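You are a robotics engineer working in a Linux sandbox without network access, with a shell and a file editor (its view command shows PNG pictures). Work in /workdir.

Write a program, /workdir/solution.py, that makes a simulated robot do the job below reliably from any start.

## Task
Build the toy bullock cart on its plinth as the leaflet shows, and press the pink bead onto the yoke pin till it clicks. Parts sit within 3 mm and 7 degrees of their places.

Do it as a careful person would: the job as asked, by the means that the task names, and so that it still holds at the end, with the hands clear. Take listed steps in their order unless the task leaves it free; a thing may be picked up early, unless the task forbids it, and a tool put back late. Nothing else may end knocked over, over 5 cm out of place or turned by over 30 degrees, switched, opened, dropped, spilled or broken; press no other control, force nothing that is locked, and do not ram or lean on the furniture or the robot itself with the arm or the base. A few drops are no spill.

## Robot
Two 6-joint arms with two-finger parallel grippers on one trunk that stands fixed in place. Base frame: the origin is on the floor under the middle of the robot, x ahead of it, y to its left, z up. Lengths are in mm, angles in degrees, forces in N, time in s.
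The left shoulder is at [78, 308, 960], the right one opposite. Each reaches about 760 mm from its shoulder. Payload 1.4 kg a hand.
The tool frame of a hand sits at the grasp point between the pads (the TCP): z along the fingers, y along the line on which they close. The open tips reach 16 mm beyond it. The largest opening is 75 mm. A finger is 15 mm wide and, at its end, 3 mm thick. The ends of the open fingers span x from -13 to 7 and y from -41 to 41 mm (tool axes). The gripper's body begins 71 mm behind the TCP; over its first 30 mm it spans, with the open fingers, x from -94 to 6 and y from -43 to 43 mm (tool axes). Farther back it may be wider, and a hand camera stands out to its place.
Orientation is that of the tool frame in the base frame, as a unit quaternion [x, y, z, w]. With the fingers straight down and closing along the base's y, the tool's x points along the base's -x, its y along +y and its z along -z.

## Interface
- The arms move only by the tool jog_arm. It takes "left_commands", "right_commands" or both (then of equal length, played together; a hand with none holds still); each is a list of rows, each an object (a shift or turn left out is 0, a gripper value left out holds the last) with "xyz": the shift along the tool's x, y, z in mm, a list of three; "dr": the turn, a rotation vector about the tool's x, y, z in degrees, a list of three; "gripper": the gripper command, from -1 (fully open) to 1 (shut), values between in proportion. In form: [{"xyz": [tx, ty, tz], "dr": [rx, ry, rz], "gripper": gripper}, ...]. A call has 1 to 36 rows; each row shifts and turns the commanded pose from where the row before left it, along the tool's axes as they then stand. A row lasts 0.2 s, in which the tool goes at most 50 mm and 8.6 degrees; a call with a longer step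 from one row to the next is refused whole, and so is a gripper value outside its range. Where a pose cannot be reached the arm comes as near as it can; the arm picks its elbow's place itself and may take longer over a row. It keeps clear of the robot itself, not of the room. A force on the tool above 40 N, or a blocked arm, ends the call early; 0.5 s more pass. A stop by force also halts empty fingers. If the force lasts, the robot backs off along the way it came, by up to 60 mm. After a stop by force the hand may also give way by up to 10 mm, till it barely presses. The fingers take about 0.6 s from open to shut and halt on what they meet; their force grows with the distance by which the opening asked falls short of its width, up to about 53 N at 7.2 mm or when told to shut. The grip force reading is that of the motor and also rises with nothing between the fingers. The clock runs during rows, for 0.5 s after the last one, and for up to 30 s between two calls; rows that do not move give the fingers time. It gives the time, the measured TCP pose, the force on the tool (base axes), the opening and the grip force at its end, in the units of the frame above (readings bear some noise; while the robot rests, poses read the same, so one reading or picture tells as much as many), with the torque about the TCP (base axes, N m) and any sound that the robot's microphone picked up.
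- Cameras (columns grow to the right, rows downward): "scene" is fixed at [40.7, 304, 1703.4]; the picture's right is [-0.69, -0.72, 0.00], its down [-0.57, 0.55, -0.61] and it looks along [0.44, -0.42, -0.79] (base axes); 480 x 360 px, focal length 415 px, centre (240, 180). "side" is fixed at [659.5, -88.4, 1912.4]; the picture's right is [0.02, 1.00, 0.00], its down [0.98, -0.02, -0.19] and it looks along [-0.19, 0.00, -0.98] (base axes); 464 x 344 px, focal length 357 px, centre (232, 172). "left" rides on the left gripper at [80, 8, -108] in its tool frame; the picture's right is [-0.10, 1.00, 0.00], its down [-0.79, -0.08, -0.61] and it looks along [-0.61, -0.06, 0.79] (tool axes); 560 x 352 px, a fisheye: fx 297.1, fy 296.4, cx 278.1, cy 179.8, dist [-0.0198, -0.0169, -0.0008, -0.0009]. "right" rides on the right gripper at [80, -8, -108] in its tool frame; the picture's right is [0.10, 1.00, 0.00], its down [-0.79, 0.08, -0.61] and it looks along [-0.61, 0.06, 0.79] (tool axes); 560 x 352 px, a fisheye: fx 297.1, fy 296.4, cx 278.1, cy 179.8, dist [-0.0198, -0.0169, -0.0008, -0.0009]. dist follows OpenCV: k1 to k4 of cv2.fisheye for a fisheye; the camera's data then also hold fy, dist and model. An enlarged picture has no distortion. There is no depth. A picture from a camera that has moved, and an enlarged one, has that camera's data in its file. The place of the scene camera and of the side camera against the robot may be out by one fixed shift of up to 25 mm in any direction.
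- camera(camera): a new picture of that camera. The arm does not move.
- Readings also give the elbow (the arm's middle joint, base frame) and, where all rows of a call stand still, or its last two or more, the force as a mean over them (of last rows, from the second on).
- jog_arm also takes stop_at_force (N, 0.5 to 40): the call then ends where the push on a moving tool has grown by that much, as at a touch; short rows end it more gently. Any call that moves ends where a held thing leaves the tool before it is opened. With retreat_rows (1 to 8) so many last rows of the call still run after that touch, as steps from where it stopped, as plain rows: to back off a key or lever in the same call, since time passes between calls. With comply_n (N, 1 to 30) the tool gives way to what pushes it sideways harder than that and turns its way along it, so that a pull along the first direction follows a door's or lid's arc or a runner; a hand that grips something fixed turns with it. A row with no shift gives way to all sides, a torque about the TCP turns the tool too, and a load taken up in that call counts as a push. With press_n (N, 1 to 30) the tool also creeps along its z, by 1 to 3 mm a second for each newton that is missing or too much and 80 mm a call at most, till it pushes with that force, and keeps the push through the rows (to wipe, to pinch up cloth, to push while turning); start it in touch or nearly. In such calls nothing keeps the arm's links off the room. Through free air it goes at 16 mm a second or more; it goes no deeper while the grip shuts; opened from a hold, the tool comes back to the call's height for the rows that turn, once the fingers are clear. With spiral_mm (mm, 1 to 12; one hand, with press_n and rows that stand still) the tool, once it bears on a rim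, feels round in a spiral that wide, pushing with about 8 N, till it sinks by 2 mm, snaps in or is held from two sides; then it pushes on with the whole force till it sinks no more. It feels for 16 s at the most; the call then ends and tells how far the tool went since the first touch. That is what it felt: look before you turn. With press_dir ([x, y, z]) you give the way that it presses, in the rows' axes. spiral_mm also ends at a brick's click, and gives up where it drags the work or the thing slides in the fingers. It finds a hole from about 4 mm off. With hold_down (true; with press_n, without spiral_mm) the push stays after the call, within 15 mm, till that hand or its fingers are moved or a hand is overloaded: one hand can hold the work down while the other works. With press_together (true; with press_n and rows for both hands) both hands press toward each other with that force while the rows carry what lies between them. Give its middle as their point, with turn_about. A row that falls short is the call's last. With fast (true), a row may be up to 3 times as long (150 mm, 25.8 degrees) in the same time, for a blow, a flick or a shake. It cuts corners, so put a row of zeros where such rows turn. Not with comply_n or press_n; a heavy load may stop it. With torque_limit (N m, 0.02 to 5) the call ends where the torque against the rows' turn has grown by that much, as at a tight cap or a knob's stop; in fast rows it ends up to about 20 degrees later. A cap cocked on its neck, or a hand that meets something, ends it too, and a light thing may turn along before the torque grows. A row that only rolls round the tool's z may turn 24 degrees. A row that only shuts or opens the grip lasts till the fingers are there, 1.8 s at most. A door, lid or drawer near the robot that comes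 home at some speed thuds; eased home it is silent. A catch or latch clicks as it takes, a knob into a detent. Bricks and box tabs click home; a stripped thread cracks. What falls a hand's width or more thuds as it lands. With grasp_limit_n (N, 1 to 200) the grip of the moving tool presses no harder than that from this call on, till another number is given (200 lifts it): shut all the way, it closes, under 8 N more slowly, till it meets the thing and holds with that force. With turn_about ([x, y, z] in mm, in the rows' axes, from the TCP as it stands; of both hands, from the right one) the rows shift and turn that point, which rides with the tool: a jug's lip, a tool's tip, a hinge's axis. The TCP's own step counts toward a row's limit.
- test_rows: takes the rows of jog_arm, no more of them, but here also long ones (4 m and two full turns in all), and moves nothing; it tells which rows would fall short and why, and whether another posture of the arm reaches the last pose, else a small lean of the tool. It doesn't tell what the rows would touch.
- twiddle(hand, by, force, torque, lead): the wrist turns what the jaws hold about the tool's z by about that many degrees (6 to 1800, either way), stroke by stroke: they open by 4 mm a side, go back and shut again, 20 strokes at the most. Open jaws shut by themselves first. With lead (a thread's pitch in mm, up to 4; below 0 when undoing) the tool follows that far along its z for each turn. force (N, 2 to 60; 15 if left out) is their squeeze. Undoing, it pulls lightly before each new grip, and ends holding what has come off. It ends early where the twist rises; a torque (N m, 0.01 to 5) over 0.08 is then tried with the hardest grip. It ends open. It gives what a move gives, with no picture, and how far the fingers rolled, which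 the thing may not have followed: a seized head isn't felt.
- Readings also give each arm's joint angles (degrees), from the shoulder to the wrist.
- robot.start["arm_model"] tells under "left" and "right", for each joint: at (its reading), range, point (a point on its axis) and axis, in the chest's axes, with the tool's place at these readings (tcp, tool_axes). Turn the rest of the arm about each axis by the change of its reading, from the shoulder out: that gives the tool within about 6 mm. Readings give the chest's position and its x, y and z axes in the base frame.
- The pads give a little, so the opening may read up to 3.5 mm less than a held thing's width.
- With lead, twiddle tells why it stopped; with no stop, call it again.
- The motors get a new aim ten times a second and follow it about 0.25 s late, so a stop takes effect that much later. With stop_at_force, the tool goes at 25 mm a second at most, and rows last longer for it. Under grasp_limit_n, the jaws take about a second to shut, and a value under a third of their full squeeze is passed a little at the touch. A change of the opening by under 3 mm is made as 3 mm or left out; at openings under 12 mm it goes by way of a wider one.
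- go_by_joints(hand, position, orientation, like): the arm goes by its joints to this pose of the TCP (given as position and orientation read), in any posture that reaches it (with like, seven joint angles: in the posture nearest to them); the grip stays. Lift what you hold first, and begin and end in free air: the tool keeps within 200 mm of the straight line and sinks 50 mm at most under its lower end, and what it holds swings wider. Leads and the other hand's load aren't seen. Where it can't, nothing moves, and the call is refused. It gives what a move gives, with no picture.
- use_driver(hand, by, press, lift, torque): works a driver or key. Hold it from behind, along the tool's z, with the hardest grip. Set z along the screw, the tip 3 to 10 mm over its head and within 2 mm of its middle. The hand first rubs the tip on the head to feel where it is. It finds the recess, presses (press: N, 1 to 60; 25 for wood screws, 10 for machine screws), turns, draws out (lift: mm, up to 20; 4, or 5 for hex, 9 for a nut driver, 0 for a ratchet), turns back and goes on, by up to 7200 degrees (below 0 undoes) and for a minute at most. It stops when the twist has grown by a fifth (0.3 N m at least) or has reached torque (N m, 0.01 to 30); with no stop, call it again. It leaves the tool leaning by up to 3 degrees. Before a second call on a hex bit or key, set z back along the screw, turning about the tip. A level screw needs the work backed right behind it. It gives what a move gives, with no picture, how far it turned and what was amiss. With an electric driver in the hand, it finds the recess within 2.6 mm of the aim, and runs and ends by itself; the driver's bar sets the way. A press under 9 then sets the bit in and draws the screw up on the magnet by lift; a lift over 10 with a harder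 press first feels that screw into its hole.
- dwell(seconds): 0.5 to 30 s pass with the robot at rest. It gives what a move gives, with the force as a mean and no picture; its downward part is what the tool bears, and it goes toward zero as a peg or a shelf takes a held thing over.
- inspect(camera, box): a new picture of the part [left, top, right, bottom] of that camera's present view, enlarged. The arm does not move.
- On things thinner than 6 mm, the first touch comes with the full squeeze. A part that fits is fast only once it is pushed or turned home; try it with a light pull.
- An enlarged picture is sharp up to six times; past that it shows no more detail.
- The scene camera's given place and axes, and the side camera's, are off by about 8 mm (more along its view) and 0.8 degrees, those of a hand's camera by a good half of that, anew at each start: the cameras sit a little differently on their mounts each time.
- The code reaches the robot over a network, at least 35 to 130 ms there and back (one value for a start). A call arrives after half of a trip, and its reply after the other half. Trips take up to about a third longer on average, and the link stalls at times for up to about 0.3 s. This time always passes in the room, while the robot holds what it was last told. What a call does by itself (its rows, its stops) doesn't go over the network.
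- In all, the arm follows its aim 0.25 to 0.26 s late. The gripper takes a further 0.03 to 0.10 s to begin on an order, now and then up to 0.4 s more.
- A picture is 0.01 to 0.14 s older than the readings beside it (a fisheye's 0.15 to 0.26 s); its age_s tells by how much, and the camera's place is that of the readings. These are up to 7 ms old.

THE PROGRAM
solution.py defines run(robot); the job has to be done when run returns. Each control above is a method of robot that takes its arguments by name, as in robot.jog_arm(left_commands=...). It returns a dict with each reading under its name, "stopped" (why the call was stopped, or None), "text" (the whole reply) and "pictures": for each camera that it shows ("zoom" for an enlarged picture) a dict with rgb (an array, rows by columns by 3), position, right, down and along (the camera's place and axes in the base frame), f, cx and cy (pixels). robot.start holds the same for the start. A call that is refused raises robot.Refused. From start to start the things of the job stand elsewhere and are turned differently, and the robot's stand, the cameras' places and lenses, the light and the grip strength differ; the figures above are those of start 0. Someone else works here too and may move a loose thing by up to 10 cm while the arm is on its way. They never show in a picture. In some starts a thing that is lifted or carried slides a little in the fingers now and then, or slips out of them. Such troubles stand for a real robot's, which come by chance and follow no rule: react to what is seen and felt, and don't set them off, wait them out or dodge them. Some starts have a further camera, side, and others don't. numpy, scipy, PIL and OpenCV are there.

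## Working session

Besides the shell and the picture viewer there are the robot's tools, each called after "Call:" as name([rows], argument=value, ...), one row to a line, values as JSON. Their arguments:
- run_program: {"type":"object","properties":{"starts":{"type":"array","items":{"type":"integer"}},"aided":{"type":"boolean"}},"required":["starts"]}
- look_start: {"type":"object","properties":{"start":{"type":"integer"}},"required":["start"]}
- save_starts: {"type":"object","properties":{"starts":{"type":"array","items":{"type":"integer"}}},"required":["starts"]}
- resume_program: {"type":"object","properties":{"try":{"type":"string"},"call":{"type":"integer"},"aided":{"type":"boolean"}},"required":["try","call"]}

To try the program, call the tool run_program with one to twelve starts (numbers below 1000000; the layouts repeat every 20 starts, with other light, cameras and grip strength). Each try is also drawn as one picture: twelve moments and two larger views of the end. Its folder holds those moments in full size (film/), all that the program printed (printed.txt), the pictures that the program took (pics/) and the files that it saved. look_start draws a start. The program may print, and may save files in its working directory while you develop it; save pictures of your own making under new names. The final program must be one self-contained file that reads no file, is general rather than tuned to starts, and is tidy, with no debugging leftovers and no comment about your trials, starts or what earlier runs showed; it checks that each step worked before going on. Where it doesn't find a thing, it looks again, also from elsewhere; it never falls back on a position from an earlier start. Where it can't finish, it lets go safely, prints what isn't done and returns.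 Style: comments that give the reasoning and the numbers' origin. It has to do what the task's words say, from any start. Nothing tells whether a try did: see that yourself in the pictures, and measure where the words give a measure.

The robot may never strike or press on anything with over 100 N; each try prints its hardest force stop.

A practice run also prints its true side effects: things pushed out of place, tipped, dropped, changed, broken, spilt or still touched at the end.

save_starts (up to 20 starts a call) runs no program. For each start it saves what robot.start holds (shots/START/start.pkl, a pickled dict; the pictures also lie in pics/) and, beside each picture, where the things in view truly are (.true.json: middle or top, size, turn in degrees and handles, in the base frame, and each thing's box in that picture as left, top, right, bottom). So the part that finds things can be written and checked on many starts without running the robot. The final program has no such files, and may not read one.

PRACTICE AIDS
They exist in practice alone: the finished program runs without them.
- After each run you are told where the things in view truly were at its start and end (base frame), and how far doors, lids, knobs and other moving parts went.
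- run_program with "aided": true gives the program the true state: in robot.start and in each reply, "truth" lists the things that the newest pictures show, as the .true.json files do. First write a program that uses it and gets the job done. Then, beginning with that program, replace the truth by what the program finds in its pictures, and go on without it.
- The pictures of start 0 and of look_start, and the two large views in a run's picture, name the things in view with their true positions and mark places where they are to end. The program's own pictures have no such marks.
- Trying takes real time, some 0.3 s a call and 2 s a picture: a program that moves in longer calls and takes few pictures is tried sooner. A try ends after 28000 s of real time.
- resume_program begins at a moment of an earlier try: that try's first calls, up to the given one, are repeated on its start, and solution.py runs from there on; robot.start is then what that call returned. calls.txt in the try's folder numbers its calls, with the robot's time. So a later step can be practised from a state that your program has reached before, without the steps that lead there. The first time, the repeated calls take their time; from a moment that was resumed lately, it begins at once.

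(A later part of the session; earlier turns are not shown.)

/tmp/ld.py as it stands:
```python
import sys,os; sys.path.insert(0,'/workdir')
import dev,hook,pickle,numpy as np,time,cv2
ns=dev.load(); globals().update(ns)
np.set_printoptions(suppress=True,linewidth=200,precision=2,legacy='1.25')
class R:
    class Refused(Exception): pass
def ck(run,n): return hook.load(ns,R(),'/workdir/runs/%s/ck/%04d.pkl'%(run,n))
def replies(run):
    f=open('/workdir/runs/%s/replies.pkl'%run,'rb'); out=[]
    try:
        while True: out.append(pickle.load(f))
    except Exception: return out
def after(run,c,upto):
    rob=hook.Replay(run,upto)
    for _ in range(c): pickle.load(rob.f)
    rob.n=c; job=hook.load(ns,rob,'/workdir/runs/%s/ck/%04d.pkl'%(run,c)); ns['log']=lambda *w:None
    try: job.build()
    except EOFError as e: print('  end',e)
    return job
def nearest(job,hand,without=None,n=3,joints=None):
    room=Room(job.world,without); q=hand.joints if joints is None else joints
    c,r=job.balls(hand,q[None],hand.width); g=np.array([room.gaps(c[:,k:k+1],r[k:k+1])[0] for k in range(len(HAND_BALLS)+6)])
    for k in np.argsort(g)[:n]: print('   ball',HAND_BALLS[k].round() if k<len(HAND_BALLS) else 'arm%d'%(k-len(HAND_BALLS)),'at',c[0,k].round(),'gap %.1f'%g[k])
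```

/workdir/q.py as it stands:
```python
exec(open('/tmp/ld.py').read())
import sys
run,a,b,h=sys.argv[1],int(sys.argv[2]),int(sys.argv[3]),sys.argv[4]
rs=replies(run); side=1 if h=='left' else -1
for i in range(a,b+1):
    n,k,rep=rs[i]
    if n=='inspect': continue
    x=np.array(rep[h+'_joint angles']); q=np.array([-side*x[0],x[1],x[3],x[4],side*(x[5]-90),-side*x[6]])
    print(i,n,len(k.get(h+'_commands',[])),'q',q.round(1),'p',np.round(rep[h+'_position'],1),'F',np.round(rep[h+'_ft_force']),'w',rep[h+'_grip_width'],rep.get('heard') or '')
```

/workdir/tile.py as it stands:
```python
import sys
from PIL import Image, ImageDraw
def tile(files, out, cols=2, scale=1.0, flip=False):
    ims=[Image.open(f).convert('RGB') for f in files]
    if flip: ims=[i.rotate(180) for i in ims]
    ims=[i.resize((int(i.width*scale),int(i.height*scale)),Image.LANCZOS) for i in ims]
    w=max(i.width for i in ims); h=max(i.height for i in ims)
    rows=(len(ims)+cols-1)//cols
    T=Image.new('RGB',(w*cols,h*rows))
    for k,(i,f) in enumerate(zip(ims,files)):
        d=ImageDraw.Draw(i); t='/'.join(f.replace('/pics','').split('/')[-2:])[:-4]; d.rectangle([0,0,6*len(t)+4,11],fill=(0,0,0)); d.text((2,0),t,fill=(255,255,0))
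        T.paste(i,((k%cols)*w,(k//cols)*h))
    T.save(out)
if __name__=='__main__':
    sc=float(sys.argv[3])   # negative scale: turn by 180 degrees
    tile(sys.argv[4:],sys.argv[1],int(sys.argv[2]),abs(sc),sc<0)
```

```bash
cd /workdir; sed -n 275,400p src/i_job.py
```

```text
        the bed rocks on its posts by up to 7 degrees."""
        hand.wander(30)
        if hand.held is not None:
            hand.held.loosen(1.5, 0.5)
        self.world.plinth.jolt(0.6)
        for station, part in self.fitted.items():
            station.assume(part, np.clip(station.misfit(part)[2, 3], 0, 3) if part.name == 'wheel' else 0, 0.5)
        if self.world.bed in self.fitted.values():
            self.world.bed.loosen(np.array([3.5 if pushed else 1, 0, 0]), 0, about=np.zeros(3))

    def choose_grasp(self, part, goals):
        """The route, hand, width and grasp. Where room is tight, the fingers open less, or take the part to a better
        place first."""
        loose, options = part.parent is None, []
        rest = Station(None, part.pose(), 0 if loose else 12, upright=PRESSING if part.must_click and not loose else 1)
        for spare, makeshift, drawback in ((14, False, 0), (8, False, 1.5), (9, True, 3.5))[:2 + (len(part.kind.makeshifts) > 0)]:
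            if all(cost > 2 + drawback for cost, _ in options):
                route = Route(self.world, self.hands, part, None if makeshift else goals, spare, makeshift)
                choice = route.pick(rest)
                options += [(choice[0] + drawback, (route, *choice[1:]))] if choice else []
        if not options:
            part.checked = False
            raise Trouble(f'there is no way to take the {part.name} to its place')
        log('   tightness', [round(option[0], 1) for option in options])
        return min(options, key=lambda option: option[0])[1]

    def reach_for(self, part, goals):
        """Chooses a grasp that leads to one of the goals, and brings the open hand before it."""
        for _ in range(4):
            self.locate(part)
            route, hand, width, grasp = self.choose_grasp(part, goals)
            tool = part.pose() @ grasp
            log('pick', part.name, hand.name, 'cost %.1f' % route.cost, 'direct' if route.next in route.goals else 'via', 'w %.1f' % width, 'at', tool[:3, 3].round(), 'z', tool[:3, 2].round(2), 'grasp', grasp[:3, 3].round(), 'q', (hand.joints_for(tool) / DEG).round())
            # The fingers open wider than planned where that leaves them more room.
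            openings = np.minimum(route.opening(width) + np.arange(0, 13, 4), OPEN)
            costs = Room(self.world).crowding(np.tile(tool, (4, 1, 1)), openings, np.zeros(3), 5) - 0.02 * openings
            log('   opening', openings[costs.argmin()] - route.opening(width), costs.round(2))
            self.travel(hand, hand.joints_for(tool @ shift(-BACK_OFF * Z)), openings[costs.argmin()])
            part.jolt(0.5)
            if self.spot(hand.camera, part, np.vstack([near_fingers(hand, part), around(tool[:3, 3], 50)])):
                copies = part.kind.copies[part.kind.alike] @ grasp
                changes = inverse(tool) @ part.pose() @ copies
                best = np.argmax(np.trace(changes, axis1=1, axis2=2))
                if np.linalg.norm(changes[best, :3, 3]) < 16 and np.linalg.norm(rotvec(changes[best])) < 12 * DEG:
                    return hand, route, width, copies[best]
            elif part.parent is not None:
                part.parent.checked = False
        raise Trouble(f'the {part.name} does not stay where it is seen')

    def grasp(self, part, goals):
        """Grasps a part in a way that leads to one of its goals. Returns the hand and the route."""
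        hand, route, width, grasp = self.reach_for(part, goals)
        part.grips.append((hand, grasp))

        def tool(gap=0):
            return part.pose() @ grasp @ shift(-gap * Z)

        def miss():
            return (inverse(hand.pose()) @ tool())[:3, 3]

        part.checked = False
        aside = int(np.linalg.norm(miss()[:2]) > 3)
        hand.slide(*[tool(0.8 * BACK_OFF)] * aside, tool(11), tool(2), pace=[0.5] * (1 + aside) + [GENTLY])
        for count in range(3):
            part.jolt(0.3)
            if self.look(hand.camera, near_fingers(hand, part), part).support.get(part, 0) < World.FAIR - 0.05:
                raise Trouble(f'the {part.name} is not between the fingers')
            moved = hand.trim(np.zeros((1, 3)), tool()[None, :3, 3])
            if moved < 6 or (np.linalg.norm(miss()) < 3.5 and (moved == np.inf or count == 2)):
                break
        else:
            raise Trouble(f'the fingers do not get round the {part.name}')
        aside = miss()[1]
        log('  grasp error', miss().round(1), (rotvec(inverse(hand.pose()) @ tool()) / DEG).round(1))
        hand.grip(0)
        log('  width', hand.width)
        if not (max(width - 4.5, 0.5) if route.pivot is None else 3) < hand.width < width + 2.5:         # the pads give by up to 3.5 mm
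            raise Trouble(f'the fingers closed to {hand.width:.0f} mm on the {part.name}, not to {width:.0f} mm')
        part.hand_over(hand)
        part.local, part.checked, hand.held = shift(-aside * Y) @ part.local, True, part
        part.loosen(3, np.array([0.8, 1, 0.8]))
        return hand, route

    def see_roll(self, hand, pivot):
        """A bar or a base that is pinched aslant may stay so, or roll till its faces lie on the pads."""
        world, part = self.world, hand.held
        period, sliding = (np.pi, 2.5) if part.name == 'bullock' else (np.pi / 2, 0.7)
        tilt = (np.arctan2(part.local[1, 2], part.local[1, 1]) + (period - np.pi) / 2) % period - period / 2
        picture, before, tries = hand.camera.zoom(near_fingers(hand, part)), world.remember(), []
        for roll in np.linspace(0, tilt, int(abs(tilt) / (8 * DEG)) + 2):
            part.local = shift(pivot) @ turn(part.local[:3, 0], roll) @ shift(-pivot) @ part.local
            part.loosen(3, sliding)
            tries.append((self.read(picture, part).support.get(part, 0), world.remember()))
            log('   roll', round(roll / DEG), 'of', round(tilt / DEG), round(tries[-1][0], 2), 'left', round(np.arctan2(part.local[1, 2], part.local[1, 1]) / DEG, 1))
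            world.restore(before)
        world.restore(max(tries, key=lambda one: one[0])[1])

    def put_down(self, hand, station, copy):
        part = hand.held

        def tool(gap):
            return shift(gap * Z) @ station.pose() @ copy @ inverse(part.local)

        log('put', part.name, 'at', station.pose()[:3, 3].round(), 'up', station.pose()[:3, 2].round(2), 'z', tool(0)[:3, 2].round(2))
        self.travel(hand, hand.joints_for(tool(25)))
        self.look(hand.camera, around(part.middle(), min(part.shape.reach + 80, 150)), part)
        hand.slide(tool(7), tool(-2), pace=(0.3, GENTLY), free=False)
        self.release(hand, None)
        part.put(None, self.world.settle(part.shape, station.pose() @ copy), 0.1, 0.1)
        part.jolt(1.5)
        self.spot(hand.camera, part, around(part.middle(), min(part.shape.reach + 40, 150)))

    def release(self, hand, base):
        """Opens the fingers as far as there is room for, and draws them back."""
        part, hand.held = hand.held, None
        part.hand_over(base)
        openings = np.clip(hand.width + np.array([20, 14, 9]), 13, OPEN)
        gaps = Room(self.world, part).arm_gaps(hand, np.tile(hand.joints, (3, 1)), openings)
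        hand.grip(openings[np.argmax(np.minimum(gaps, 2.5))])
        hand.withdraw(-BACK_OFF * hand.pose()[:3, 2])

    def bring(self, part, goals):
        """Takes a part to one of the goals, if need be by way of other places, and returns that goal.
        With no goals, any place that is out of the way will do."""
        for _ in range(5):
            if part.parent in self.hands:
```

```bash
cd /workdir; ls runs/032_start46/o | tr '\n' ' ' | cut -c1-600; echo; python tile.py v/t.png 4 0.75 runs/032_start46/o/0073.jpg runs/032_start46/o/0085.jpg runs/032_start46/o/0089.jpg runs/032_start46/o/0091.jpg runs/032_start46/o/0093.jpg runs/032_start46/o/0097.jpg runs/032_start46/o/0104.jpg runs/032_start46/o/0111.jpg runs/032_start46/o/0125.jpg runs/032_start46/o/0129.jpg runs/032_start46/o/0131.jpg runs/032_start46/o/0133.jpg; awk -F'[][ ]' '$2>=0 && $2<=43' runs/032_start46/log.txt | cut -c1-200
```

```text
0003.jpg 0004.jpg 0005.jpg 0008.jpg 0010.jpg 0012.jpg 0014.jpg 0016.jpg 0018.jpg 0021.jpg 0023.jpg 0026.jpg 0028.jpg 0030.jpg 0032.jpg 0035.jpg 0039.jpg 0043.jpg 0045.jpg 0047.jpg 0050.jpg 0053.jpg 0058.jpg 0060.jpg 0064.jpg 0065.jpg 0068.jpg 0069.jpg 0072.jpg 0073.jpg 0075.jpg 0077.jpg 0080.jpg 0083.jpg 0085.jpg 0089.jpg 0091.jpg 0093.jpg 0097.jpg 0104.jpg 0111.jpg 0113.jpg 0115.jpg 0120.jpg 0125.jpg 0129.jpg 0131.jpg 0133.jpg 0136.jpg 0138.jpg 0142.jpg 0146.jpg 0148.jpg 0150.jpg 0152.jpg 0160.jpg 0164.jpg 0166.jpg 0168.jpg 0172.jpg 0176.jpg 0178.jpg 0183.jpg 0184.jpg 0186.jpg 0189.jpg 0190.j

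[0 0/0] CHECKPOINT 0 0
[3 8/11]     look scene j0 
[4 8/12]     look scene j0 
[5 8/12]     look scene j0 
[6 8/14]     find left tray True (array([562., 221., 758.]), array([-0., -0.,  1.])) ['123196 0.82 67398', '125026 0.71 33013']
[6 8/14]     find right tray True (array([ 557., -372.,  752.]), array([0., 0., 1.])) ['152420 0.80 79810', '150999 0.80 78218']
[6 8/15]     find plinth True (array([490., -74., 777.]), array([-0.,  0.,  1.])) ['82584 0.83 44198', '81781 0.83 44183']
[6 8/15]     find leaflet True (array([852., -34., 875.]), array([ 0., -0.,  1.])) ['161765 0.85 100064']
[6 8/17]     find bullock True (array([ 763., -540.,  753.]), array([ 0.88, -0.47, -0.01])) ['9373 0.78 4488']
[6 8/18]     find bullock True (array([ 565., -453.,  799.]), array([-0.01, -0.01,  1.  ])) ['3727 0.78 1610', '3647 0.78 1591']
[6 8/19]     find driver True (array([ 401., -593.,  752.]), array([-0.99,  0.16, -0.04])) ['3424 0.79 1683', '3420 0.79 1652']
[6 8/20]     find churn True (array([ 369., -348.,  753.]), array([-0.98,  0.14, -0.15])) ['748 0.81 344', '829 0.76 212']
[6 8/20]     find bead True (array([480., 108., 766.]), array([ 0.2 , -0.29,  0.94])) ['638 0.74 266', '683 0.74 233']
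[6 8/21]     find linchpin True (array([543., 380., 746.]), array([0.17, 0.94, 0.29])) ['701 0.79 335', '704 0.77 320']
[6 8/22]     find linchpin True (array([392., 238., 747.]), array([ 0.92, -0.15,  0.36])) ['420 0.79 188', '453 0.78 171']
[8 23/41]     look right j0 
[8 23/41]     find bullock True (array([ 762., -544.,  753.]), array([ 0.88, -0.47,  0.01])) ['8744 0.79 4569', '10823 0.79 4470']
[10 26/47]     look right j0 
[10 26/48]     find bullock True (array([ 564., -457.,  799.]), array([-0.01, -0.  ,  1.  ])) ['5318 0.81 2561', '4812 0.81 2477']
[12 29/54]     look right j0 
[12 29/54]     find driver True (array([ 400., -599.,  752.]), array([-0.98,  0.17, -0.  ])) ['3721 0.82 2045', '3768 0.82 2043']
[14 33/60]     look right j0 
[14 33/61]     find churn True (array([ 367., -354.,  751.]), array([-0.99,  0.08, -0.13])) ['2639 0.83 1427']
[16 39/69]     look right j0 
[16 39/70]     find bead True (array([473., 102., 764.]), array([0.79, 0.61, 0.03])) ['739 0.84 406', '742 0.84 402']
[18 45/79]     look left j0 
[18 45/80]     find linchpin True (array([533., 373., 746.]), array([-0.06,  1.  ,  0.01])) ['664 0.70 218', '709 0.68 200']
[21 56/95]     look left j0 linch 0.02
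[21 56/95]     find linchpin True (array([400., 227., 755.]), array([0.01, 0.04, 1.  ])) ['454 0.77 188', '487 0.65 103']
[23 60/102]     look left j0 plint 0.72
[23 60/122] plinth to [413. -79. 740.] [ -0.  -0. -90.] cost 164 stay 277 of 61
[23 60/122]    tightness [0.0]
[23 60/122] pick plinth right cost 0.0 direct w 15.8 at [469. -95. 804.] z [-0.04  0.1  -0.99] grasp [-20.  -0.  64.] q [ 31.  48.  74.  57.   4. -85.]
[23 60/122]    opening 12.0 [-0.13 -0.64 -0.76 -0.84]
[26 92/160]     look right j0 plint 0.06
[26 92/161]     find plinth False  ['46717 0.38 2556', '45106 0.42 2260']
[28 95/167]     look right j3 plint 0.84
[28 95/167]    tightness [0.0]
[28 95/167] pick plinth right cost 0.3 direct w 15.8 at [527. -88. 804.] z [ 0.12  0.29 -0.95] grasp [-21.  -0.  64.] q [ 25.  56.  61.  48.  11. -46.]
[28 95/167]    opening 11.999999999999996 [-0.13 -0.64 -0.76 -0.84]
[30 98/173]     look right j0 plint 0.84
[32 100/177]     look right j0 plint 0.78
[32 100/177]       trim [[-3.3, 7.2, -2.2]] [ 0.    0.    0.55 -0.67  2.69  0.  ] False
[33 102/179]       trim [[-0.9, 2.9, -1.3]] [ 0.    0.    0.35 -0.54  1.    0.  ] False
[34 103/181]       trim [[-0.4, 1.7, 0.4]] [0. 0. 0. 0. 0. 0.] True
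[35 103/184]     look right j0 plint 0.78
[35 103/184]       trim [[-0.2, 1.2, 0.8]] [0. 0. 0. 0. 0. 0.] True
[35 103/184]   grasp error [-1.2  0.7 -0.4] [ 1.   1.4 -0.4]
[36 105/186]   width 14.8
[37 107/189] put plinth at [413. -79. 740.] up [0. 0. 1.] z [ 0.18 -0.28 -0.94]
[39 112/203]     look right j0 plint 0.84
[43 117/213]     look right j0 plint 0.89
[43 117/213] CHECKPOINT 43 0
[43 117/215]    tightness [0.0]
[43 117/215] pick bullock right cost 0.8 direct w 28.2 at [ 542. -472.  812.] z [ 0.08 -0.27 -0.96] grasp [-11.   2.  55.] q [-11.  59.  56.  57. -12. -53.]
[43 117/215]    opening 12.0 [-0.29 -0.84 -1.   -1.08]
```

View /workdir/v/t.png

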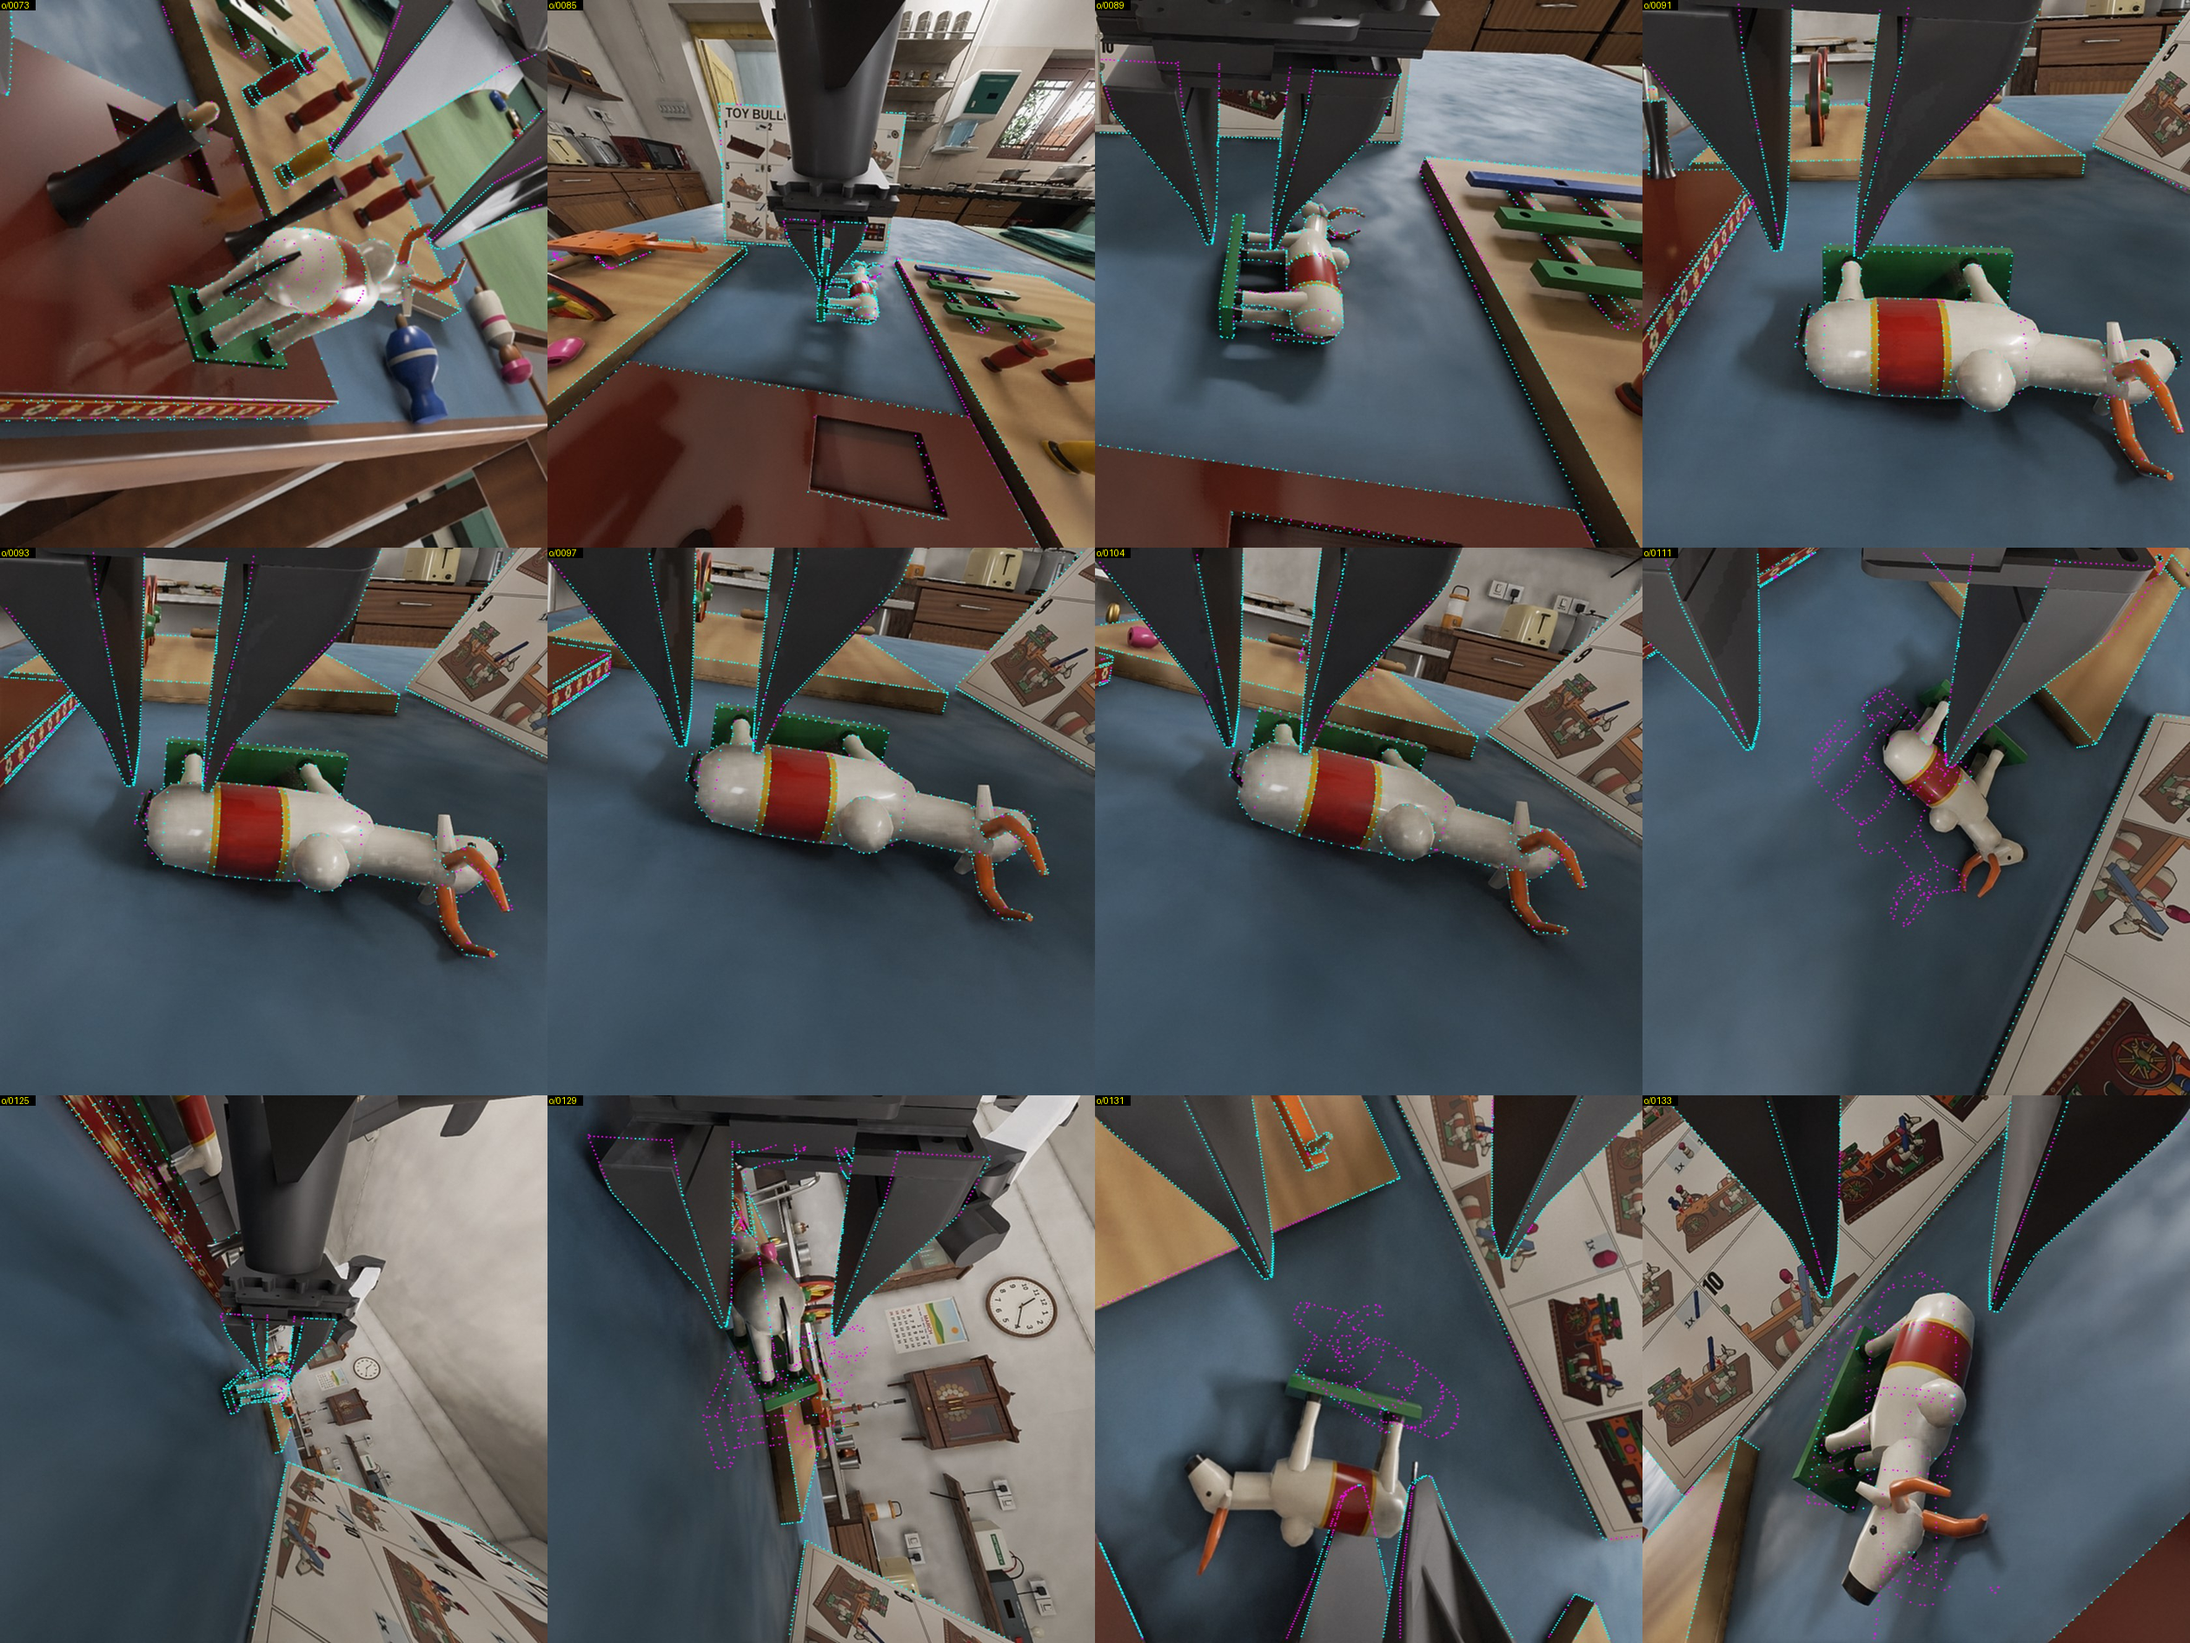

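```bash
cd /workdir; ls runs/032_start46/ runs/032_start46/film; python q.py 032_start46 83 146 right | cut -c1-170
```

```text
runs/032_start46/:
calls.txt
ck
film
film.png
log.txt
o
pics
printed.txt
replies.pkl
solution.py

runs/032_start46/film:
00_0s.png
01_53s.png
02_130s.png
03_204s.png
04_286s.png
05_398s.png
06_615s.png
07_852s.png
08_1055s.png
09_1234s.png
10_1521s.png
11_1715s.png
84 jog_arm 18 q [22.5 64.8 44.6 55.3 -7.1 17.5] p [ 555.2 -102.8  804.8] F [-4. -1. -0.] w 5.9 
86 jog_arm 8 q [22.2 65.3 49.9 48.2 -4.7 17.5] p [556.6 -98.1 777.9] F [-4. -1.  3.] w 5.9 
87 jog_arm 3 q [22.2 65.2 50.  48.2 -4.7 17.5] p [556.  -98.3 777.8] F [2. 1. 0.] w 25.9 
88 jog_arm 6 q [22.4 58.4 54.7 51.2 -4.7 17.9] p [ 539.8 -101.8  814.5] F [ 8.  3. -1.] w 25.9 
90 jog_arm 16 q [ 11.1  56.1  63.6  56.   34.7 -81.2] p [ 531.9 -147.2  802.4] F [-7. -1. -1.] w 20.9 
92 jog_arm 10 q [ 13.5  55.4  69.7  43.4  33.5 -76.8] p [ 542.6 -126.4  784.8] F [-3. -2.  4.] w 20.8 
94 jog_arm 4 q [ 15.6  55.9  69.3  38.9  33.5 -76.8] p [ 553.5 -103.7  785.4] F [ 1. -1.  4.] w 20.8 
95 jog_arm 4 q [ 15.6  56.2  69.4  38.1  34.8 -76.8] p [ 554.6 -100.2  784.9] F [-2. -2.  5.] w 20.8 
96 jog_arm 1 q [ 15.5  56.1  69.3  38.1  34.8 -76.8] p [ 555.3 -100.4  785.9] F [0. 0. 3.] w 20.9 
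98 jog_arm 3 q [ 18.   57.   69.4  31.4  34.8 -76.7] p [568.2 -71.5 785.2] F [-3. -1.  4.] w 20.9 
99 jog_arm 4 q [ 18.   57.1  69.5  30.7  35.4 -76.2] p [568.5 -70.1 785. ] F [-5. -2.  5.] w 20.9 
100 jog_arm 4 q [ 17.9  57.2  69.5  30.   35.5 -73.6] p [568.9 -69.8 785. ] F [-4. -3.  5.] w 20.9 
101 jog_arm 4 q [ 17.9  57.2  69.7  29.6  35.7 -73.6] p [569.3 -69.1 784.8] F [-2. -2.  6.] w 20.8 
102 jog_arm 4 q [ 17.8  57.2  69.9  29.2  36.2 -73.7] p [569.8 -68.8 784.7] F [ 0. -0.  7.] w 20.8 
103 jog_arm 4 q [ 17.6  57.1  70.5  28.3  36.9 -73.8] p [570.6 -69.1 784.2] F [-3. -1.  7.] w 20.8 
105 jog_arm 4 q [ 19.9  58.7  70.4  19.3  36.7 -73.8] p [588.  -39.6 784.3] F [ 0. -2.  5.] w 20.9 
106 jog_arm 5 q [ 19.6  58.6  72.   15.9  37.9 -73.9] p [590.5 -37.9 784.2] F [ 1. -1.  6.] w 21.0 
107 jog_arm 1 q [ 19.5  58.6  72.2  15.3  37.9 -73.9] p [591.9 -37.9 784.6] F [ 2. -1.  4.] w 20.8 
108 jog_arm 3 q [ 19.5  58.7  72.5  14.8  37.3 -73.9] p [592.7 -40.  782.2] F [ 2. -1.  4.] w 29.9 
109 jog_arm 8 q [ 16.7  54.1  79.2  18.1  37.4 -77.1] p [573.  -76.3 781.8] F [ 5.  2. -3.] w 29.9 
110 jog_arm 10 q [ 35.   48.2  82.6  23.4 -19.  -98.3] p [558.5 -67.1 828.8] F [ 4.  3. -1.] w 75.0 
112 jog_arm 21 q [24.9 55.7 72.4 14.2 -0.4 17.5] p [582.4 -43.6 789. ] F [-3. -1.  0.] w 42.0 
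114 jog_arm 9 q [24.1 65.1 58.9 16.6  1.  17.9] p [615.5 -33.1 771.5] F [-8. -3.  2.] w 42.0 
116 jog_arm 4 q [24.2 65.4 59.1 15.4  0.8 17.9] p [617.6 -32.4 769.4] F [6. 3. 3.] w 42.0 
117 jog_arm 4 q [24.2 65.  60.4 14.1  0.8 17.9] p [616.9 -31.9 769. ] F [-3. -1.  4.] w 42.0 
118 jog_arm 4 q [24.3 64.9 60.4 14.1  0.9 17.9] p [616.5 -30.8 769.4] F [-7. -3.  3.] w 42.0 
119 jog_arm 4 q [24.4 65.  60.3 13.   0.9 17.9] p [619.8 -27.7 771.9] F [2. 2. 2.] w 42.0 
121 jog_arm 3 q [24.5 65.  60.4 12.8  1.  20.1] p [619.5 -25.7 772.3] F [-5. -3.  2.] w 42.0 
122 jog_arm 3 q [24.5 65.  60.3 12.8  0.9 20.1] p [619.8 -25.2 772.5] F [ 1. -2.  2.] w 25.7 
123 jog_arm 6 q [24.4 63.6 58.7 17.9  1.  20.1] p [614.8 -28.3 786.3] F [-2. -0. -3.] w 25.7 
124 jog_arm 23 q [ 16.6  60.9  97.  -44.3  53.6 -98.7] p [595.6 -27.7 806.4] F [ 0. -0.  1.] w 25.7 
126 jog_arm 10 q [ 16.9  65.   98.9 -59.1  52.2 -97. ] p [593.9 -28.6 803.8] F [-5. -1.  5.] w 25.7 
127 jog_arm 3 q [ 17.   65.   98.9 -59.1  52.3 -97.2] p [593.3 -27.5 804.2] F [ 1.  0. -0.] w 45.7 
128 jog_arm 7 q [  12.3   61.6  108.1  -60.5   56.7 -100.8] p [571.3 -70.7 796.8] F [ 3.  1. -4.] w 45.7 
130 jog_arm 0 q [  12.3   61.5  108.1  -60.5   56.7 -100.9] p [571.2 -70.9 797.2] F [ 3.  1. -4.] w 45.7 
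132 jog_arm 26 q [ 13.2  41.8 113.8 -28.4  23.3  49.6] p [529.5 -90.6 807. ] F [-1. -0.  2.] w 42.7 
134 jog_arm 0 q [ 13.2  41.8 113.8 -28.4  23.3  49.6] p [529.  -90.9 806.4] F [-1. -0.  0.] w 42.7 
135 jog_arm 16 q [ 22.7  45.1  95.3  -4.3  21.9 -27.2] p [545.5 -49.6 798.5] F [-1. -1.  2.] w 24.7 
137 jog_arm 9 q [ 24.7  53.1  84.   -4.   20.  -26.1] p [578.1 -19.3 789.1] F [-6. -4.  6.] w 24.7 
139 jog_arm 4 q [ 25.5  57.2  83.7 -18.   19.9 -26.2] p [603.4   2.2 789.3] F [-1. -1.  4.] w 24.7 
140 jog_arm 4 q [ 25.5  57.6  83.7 -19.2  20.6 -26.4] p [604.6   4.2 788.8] F [-6. -2.  4.] w 24.7 
141 jog_arm 1 q [ 25.5  57.6  83.6 -19.2  20.6 -26.4] p [604.9   4.2 789.5] F [-2. -1.  3.] w 24.7 
143 jog_arm 3 q [ 25.5  57.5  83.6 -19.2  20.6 -26.5] p [604.9   4.4 789.6] F [-1. -1.  1.] w 33.7 
144 jog_arm 8 q [ 24.   49.8  96.3 -21.8  22.1 -28. ] p [573.1 -24.  795.3] F [ 6.  3. -3.] w 33.7 
145 jog_arm 10 q [  6.1   2.  122.8  39.5  22.7  -8.1] p [ 337.1 -211.6  900.2] F [4. 0. 0.] w 75.0 
```

```bash
cd /workdir; python tile.py v/t.png 4 0.75 runs/032_start46/o/0146.jpg runs/032_start46/o/0148.jpg runs/032_start46/o/0160.jpg runs/032_start46/o/0164.jpg runs/032_start46/o/0166.jpg runs/032_start46/o/0176.jpg runs/032_start46/o/0178.jpg runs/032_start46/o/0183.jpg runs/032_start46/o/0184.jpg runs/032_start46/o/0186.jpg runs/032_start46/o/0189.jpg runs/032_start46/o/0190.jpg; python q.py 032_start46 145 190 right | cut -c1-170
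```

```text
145 jog_arm 10 q [  6.1   2.  122.8  39.5  22.7  -8.1] p [ 337.1 -211.6  900.2] F [4. 0. 0.] w 75.0 
147 jog_arm 18 q [ 40.2  47.4  80.4  26.5 -18.9 -93.5] p [535.1 -23.1 842. ] F [-4. -4.  1.] w 75.0 
149 jog_arm 23 q [ 32.   59.6  63.1  20.5 -19.7  43.3] p [587.1  -3.1 799.3] F [-0.  0.  1.] w 54.0 
151 jog_arm 9 q [ 29.4  69.   50.   24.8 -16.8  42.8] p [615.4  -9.6 774.3] F [-5. -3.  2.] w 54.0 
153 jog_arm 4 q [ 29.6  68.7  51.4  23.4 -17.6  42.8] p [615.1  -9.9 771.7] F [-0.  0.  3.] w 54.1 
154 jog_arm 4 q [ 29.7  68.4  52.3  22.4 -18.2  42.8] p [615.   -9.9 771.8] F [-2. -1.  2.] w 54.1 
155 jog_arm 4 q [ 29.9  68.4  52.4  21.3 -18.8  42.8] p [618.   -7.9 773.5] F [-0. -0.  0.] w 54.0 
156 jog_arm 4 q [ 30.   68.4  52.9  20.6 -19.2  42.8] p [618.4  -8.  772.2] F [-5. -2. -0.] w 54.0 
157 jog_arm 3 q [ 30.   68.4  52.8  20.5 -19.2  42.8] p [618.7  -7.6 772.6] F [5. 2. 1.] w 25.8 
158 jog_arm 6 q [ 30.   66.3  51.9  24.7 -19.1  42.8] p [615.1 -10.2 791.6] F [-1.  0. -4.] w 25.8 
159 jog_arm 29 q [ 21.5  59.8 100.9 -50.9  49.8 -96. ] p [572.2   7.8 812.4] F [2. 0. 0.] w 25.8 
161 jog_arm 10 q [ 22.6  64.4 101.  -61.7  45.6 -96.7] p [574.8  10.3 805.2] F [-4. -2.  5.] w 25.8 
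162 jog_arm 3 q [ 22.5  64.3 101.  -61.7  45.7 -96.7] p [575.1   9.4 805.6] F [0. 1. 1.] w 45.8 
163 jog_arm 7 q [ 17.9  60.5 110.7 -65.2  50.5 -98.8] p [555.9 -34.3 804.7] F [ 3.  2. -5.] w 45.8 
165 jog_arm 10 q [ 37.1  49.1  77.8  18.4  -6.6 -86.5] p [562.3   1.8 839.5] F [-1.  0. -3.] w 54.8 
167 jog_arm 10 q [ 36.2  59.7  63.9  22.8  -3.7 -89.6] p [589.1  20.1 809.7] F [-8. -5.  2.] w 54.8 
169 jog_arm 4 q [ 36.3  61.   63.9  22.2  -4.6 -89.6] p [588.8  17.3 798.4] F [-3. -2. -1.] w 54.8 
170 jog_arm 4 q [ 36.3  61.   63.8  22.3  -5.1 -89.6] p [589.   16.5 798.9] F [ 0. -1.  0.] w 54.8 
171 jog_arm 4 q [ 36.4  61.   63.6  22.7  -5.4 -89.6] p [589.1  16.2 799.8] F [3. 2. 0.] w 54.8 
173 jog_arm 3 q [ 36.5  61.   63.5  22.5  -5.5 -89.6] p [589.5  17.5 800.5] F [-4. -3. -1.] w 25.7 
174 jog_arm 6 q [ 36.4  58.3  62.4  27.1  -5.5 -89.7] p [586.7  14.7 825.3] F [ 1. -0. -3.] w 25.7 
175 jog_arm 10 q [ 36.6  24.9 118.   11.4 -19.6 -60.9] p [ 438.1 -134.2  834.8] F [-2. -1.  1.] w 25.7 
177 jog_arm 0 q [ 36.5  25.  117.9  11.3 -19.6 -60.9] p [ 438.2 -134.4  834.6] F [-1. -0.  1.] w 25.7 
179 jog_arm 3 q [ 36.4  27.9 117.2   9.7 -20.7 -59.9] p [ 441.7 -135.9  821.5] F [-4. -2.  1.] w 25.7 
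180 jog_arm 4 q [ 36.4  27.9 117.2   8.8 -21.1 -59.3] p [ 444.5 -134.4  823.4] F [0. 1. 0.] w 25.7 
181 jog_arm 4 q [ 36.4  27.9 117.2   8.3 -21.3 -59.4] p [ 446.3 -134.2  824.6] F [ 1.  1. -1.] w 25.7 
182 jog_arm 4 q [ 36.4  27.9 117.2   8.6 -22.  -59.2] p [ 446.  -136.4  825.1] F [-1. -0. -1.] w 25.7 
185 jog_arm 0 q [ 36.4  27.9 117.1   8.6 -22.  -59.2] p [ 446.2 -136.3  825.2] F [-1. -1.  0.] w 25.7 
187 jog_arm 4 q [ 36.4  29.5 117.2   8.3 -21.2 -60.3] p [ 443.5 -136.   813.6] F [-0.  1. -1.] w 25.7 
188 jog_arm 3 q [ 36.5  29.5 117.2   8.2 -21.2 -60.5] p [ 443.4 -135.5  813.6] F [ 2.  2. -1.] w 25.7 
```

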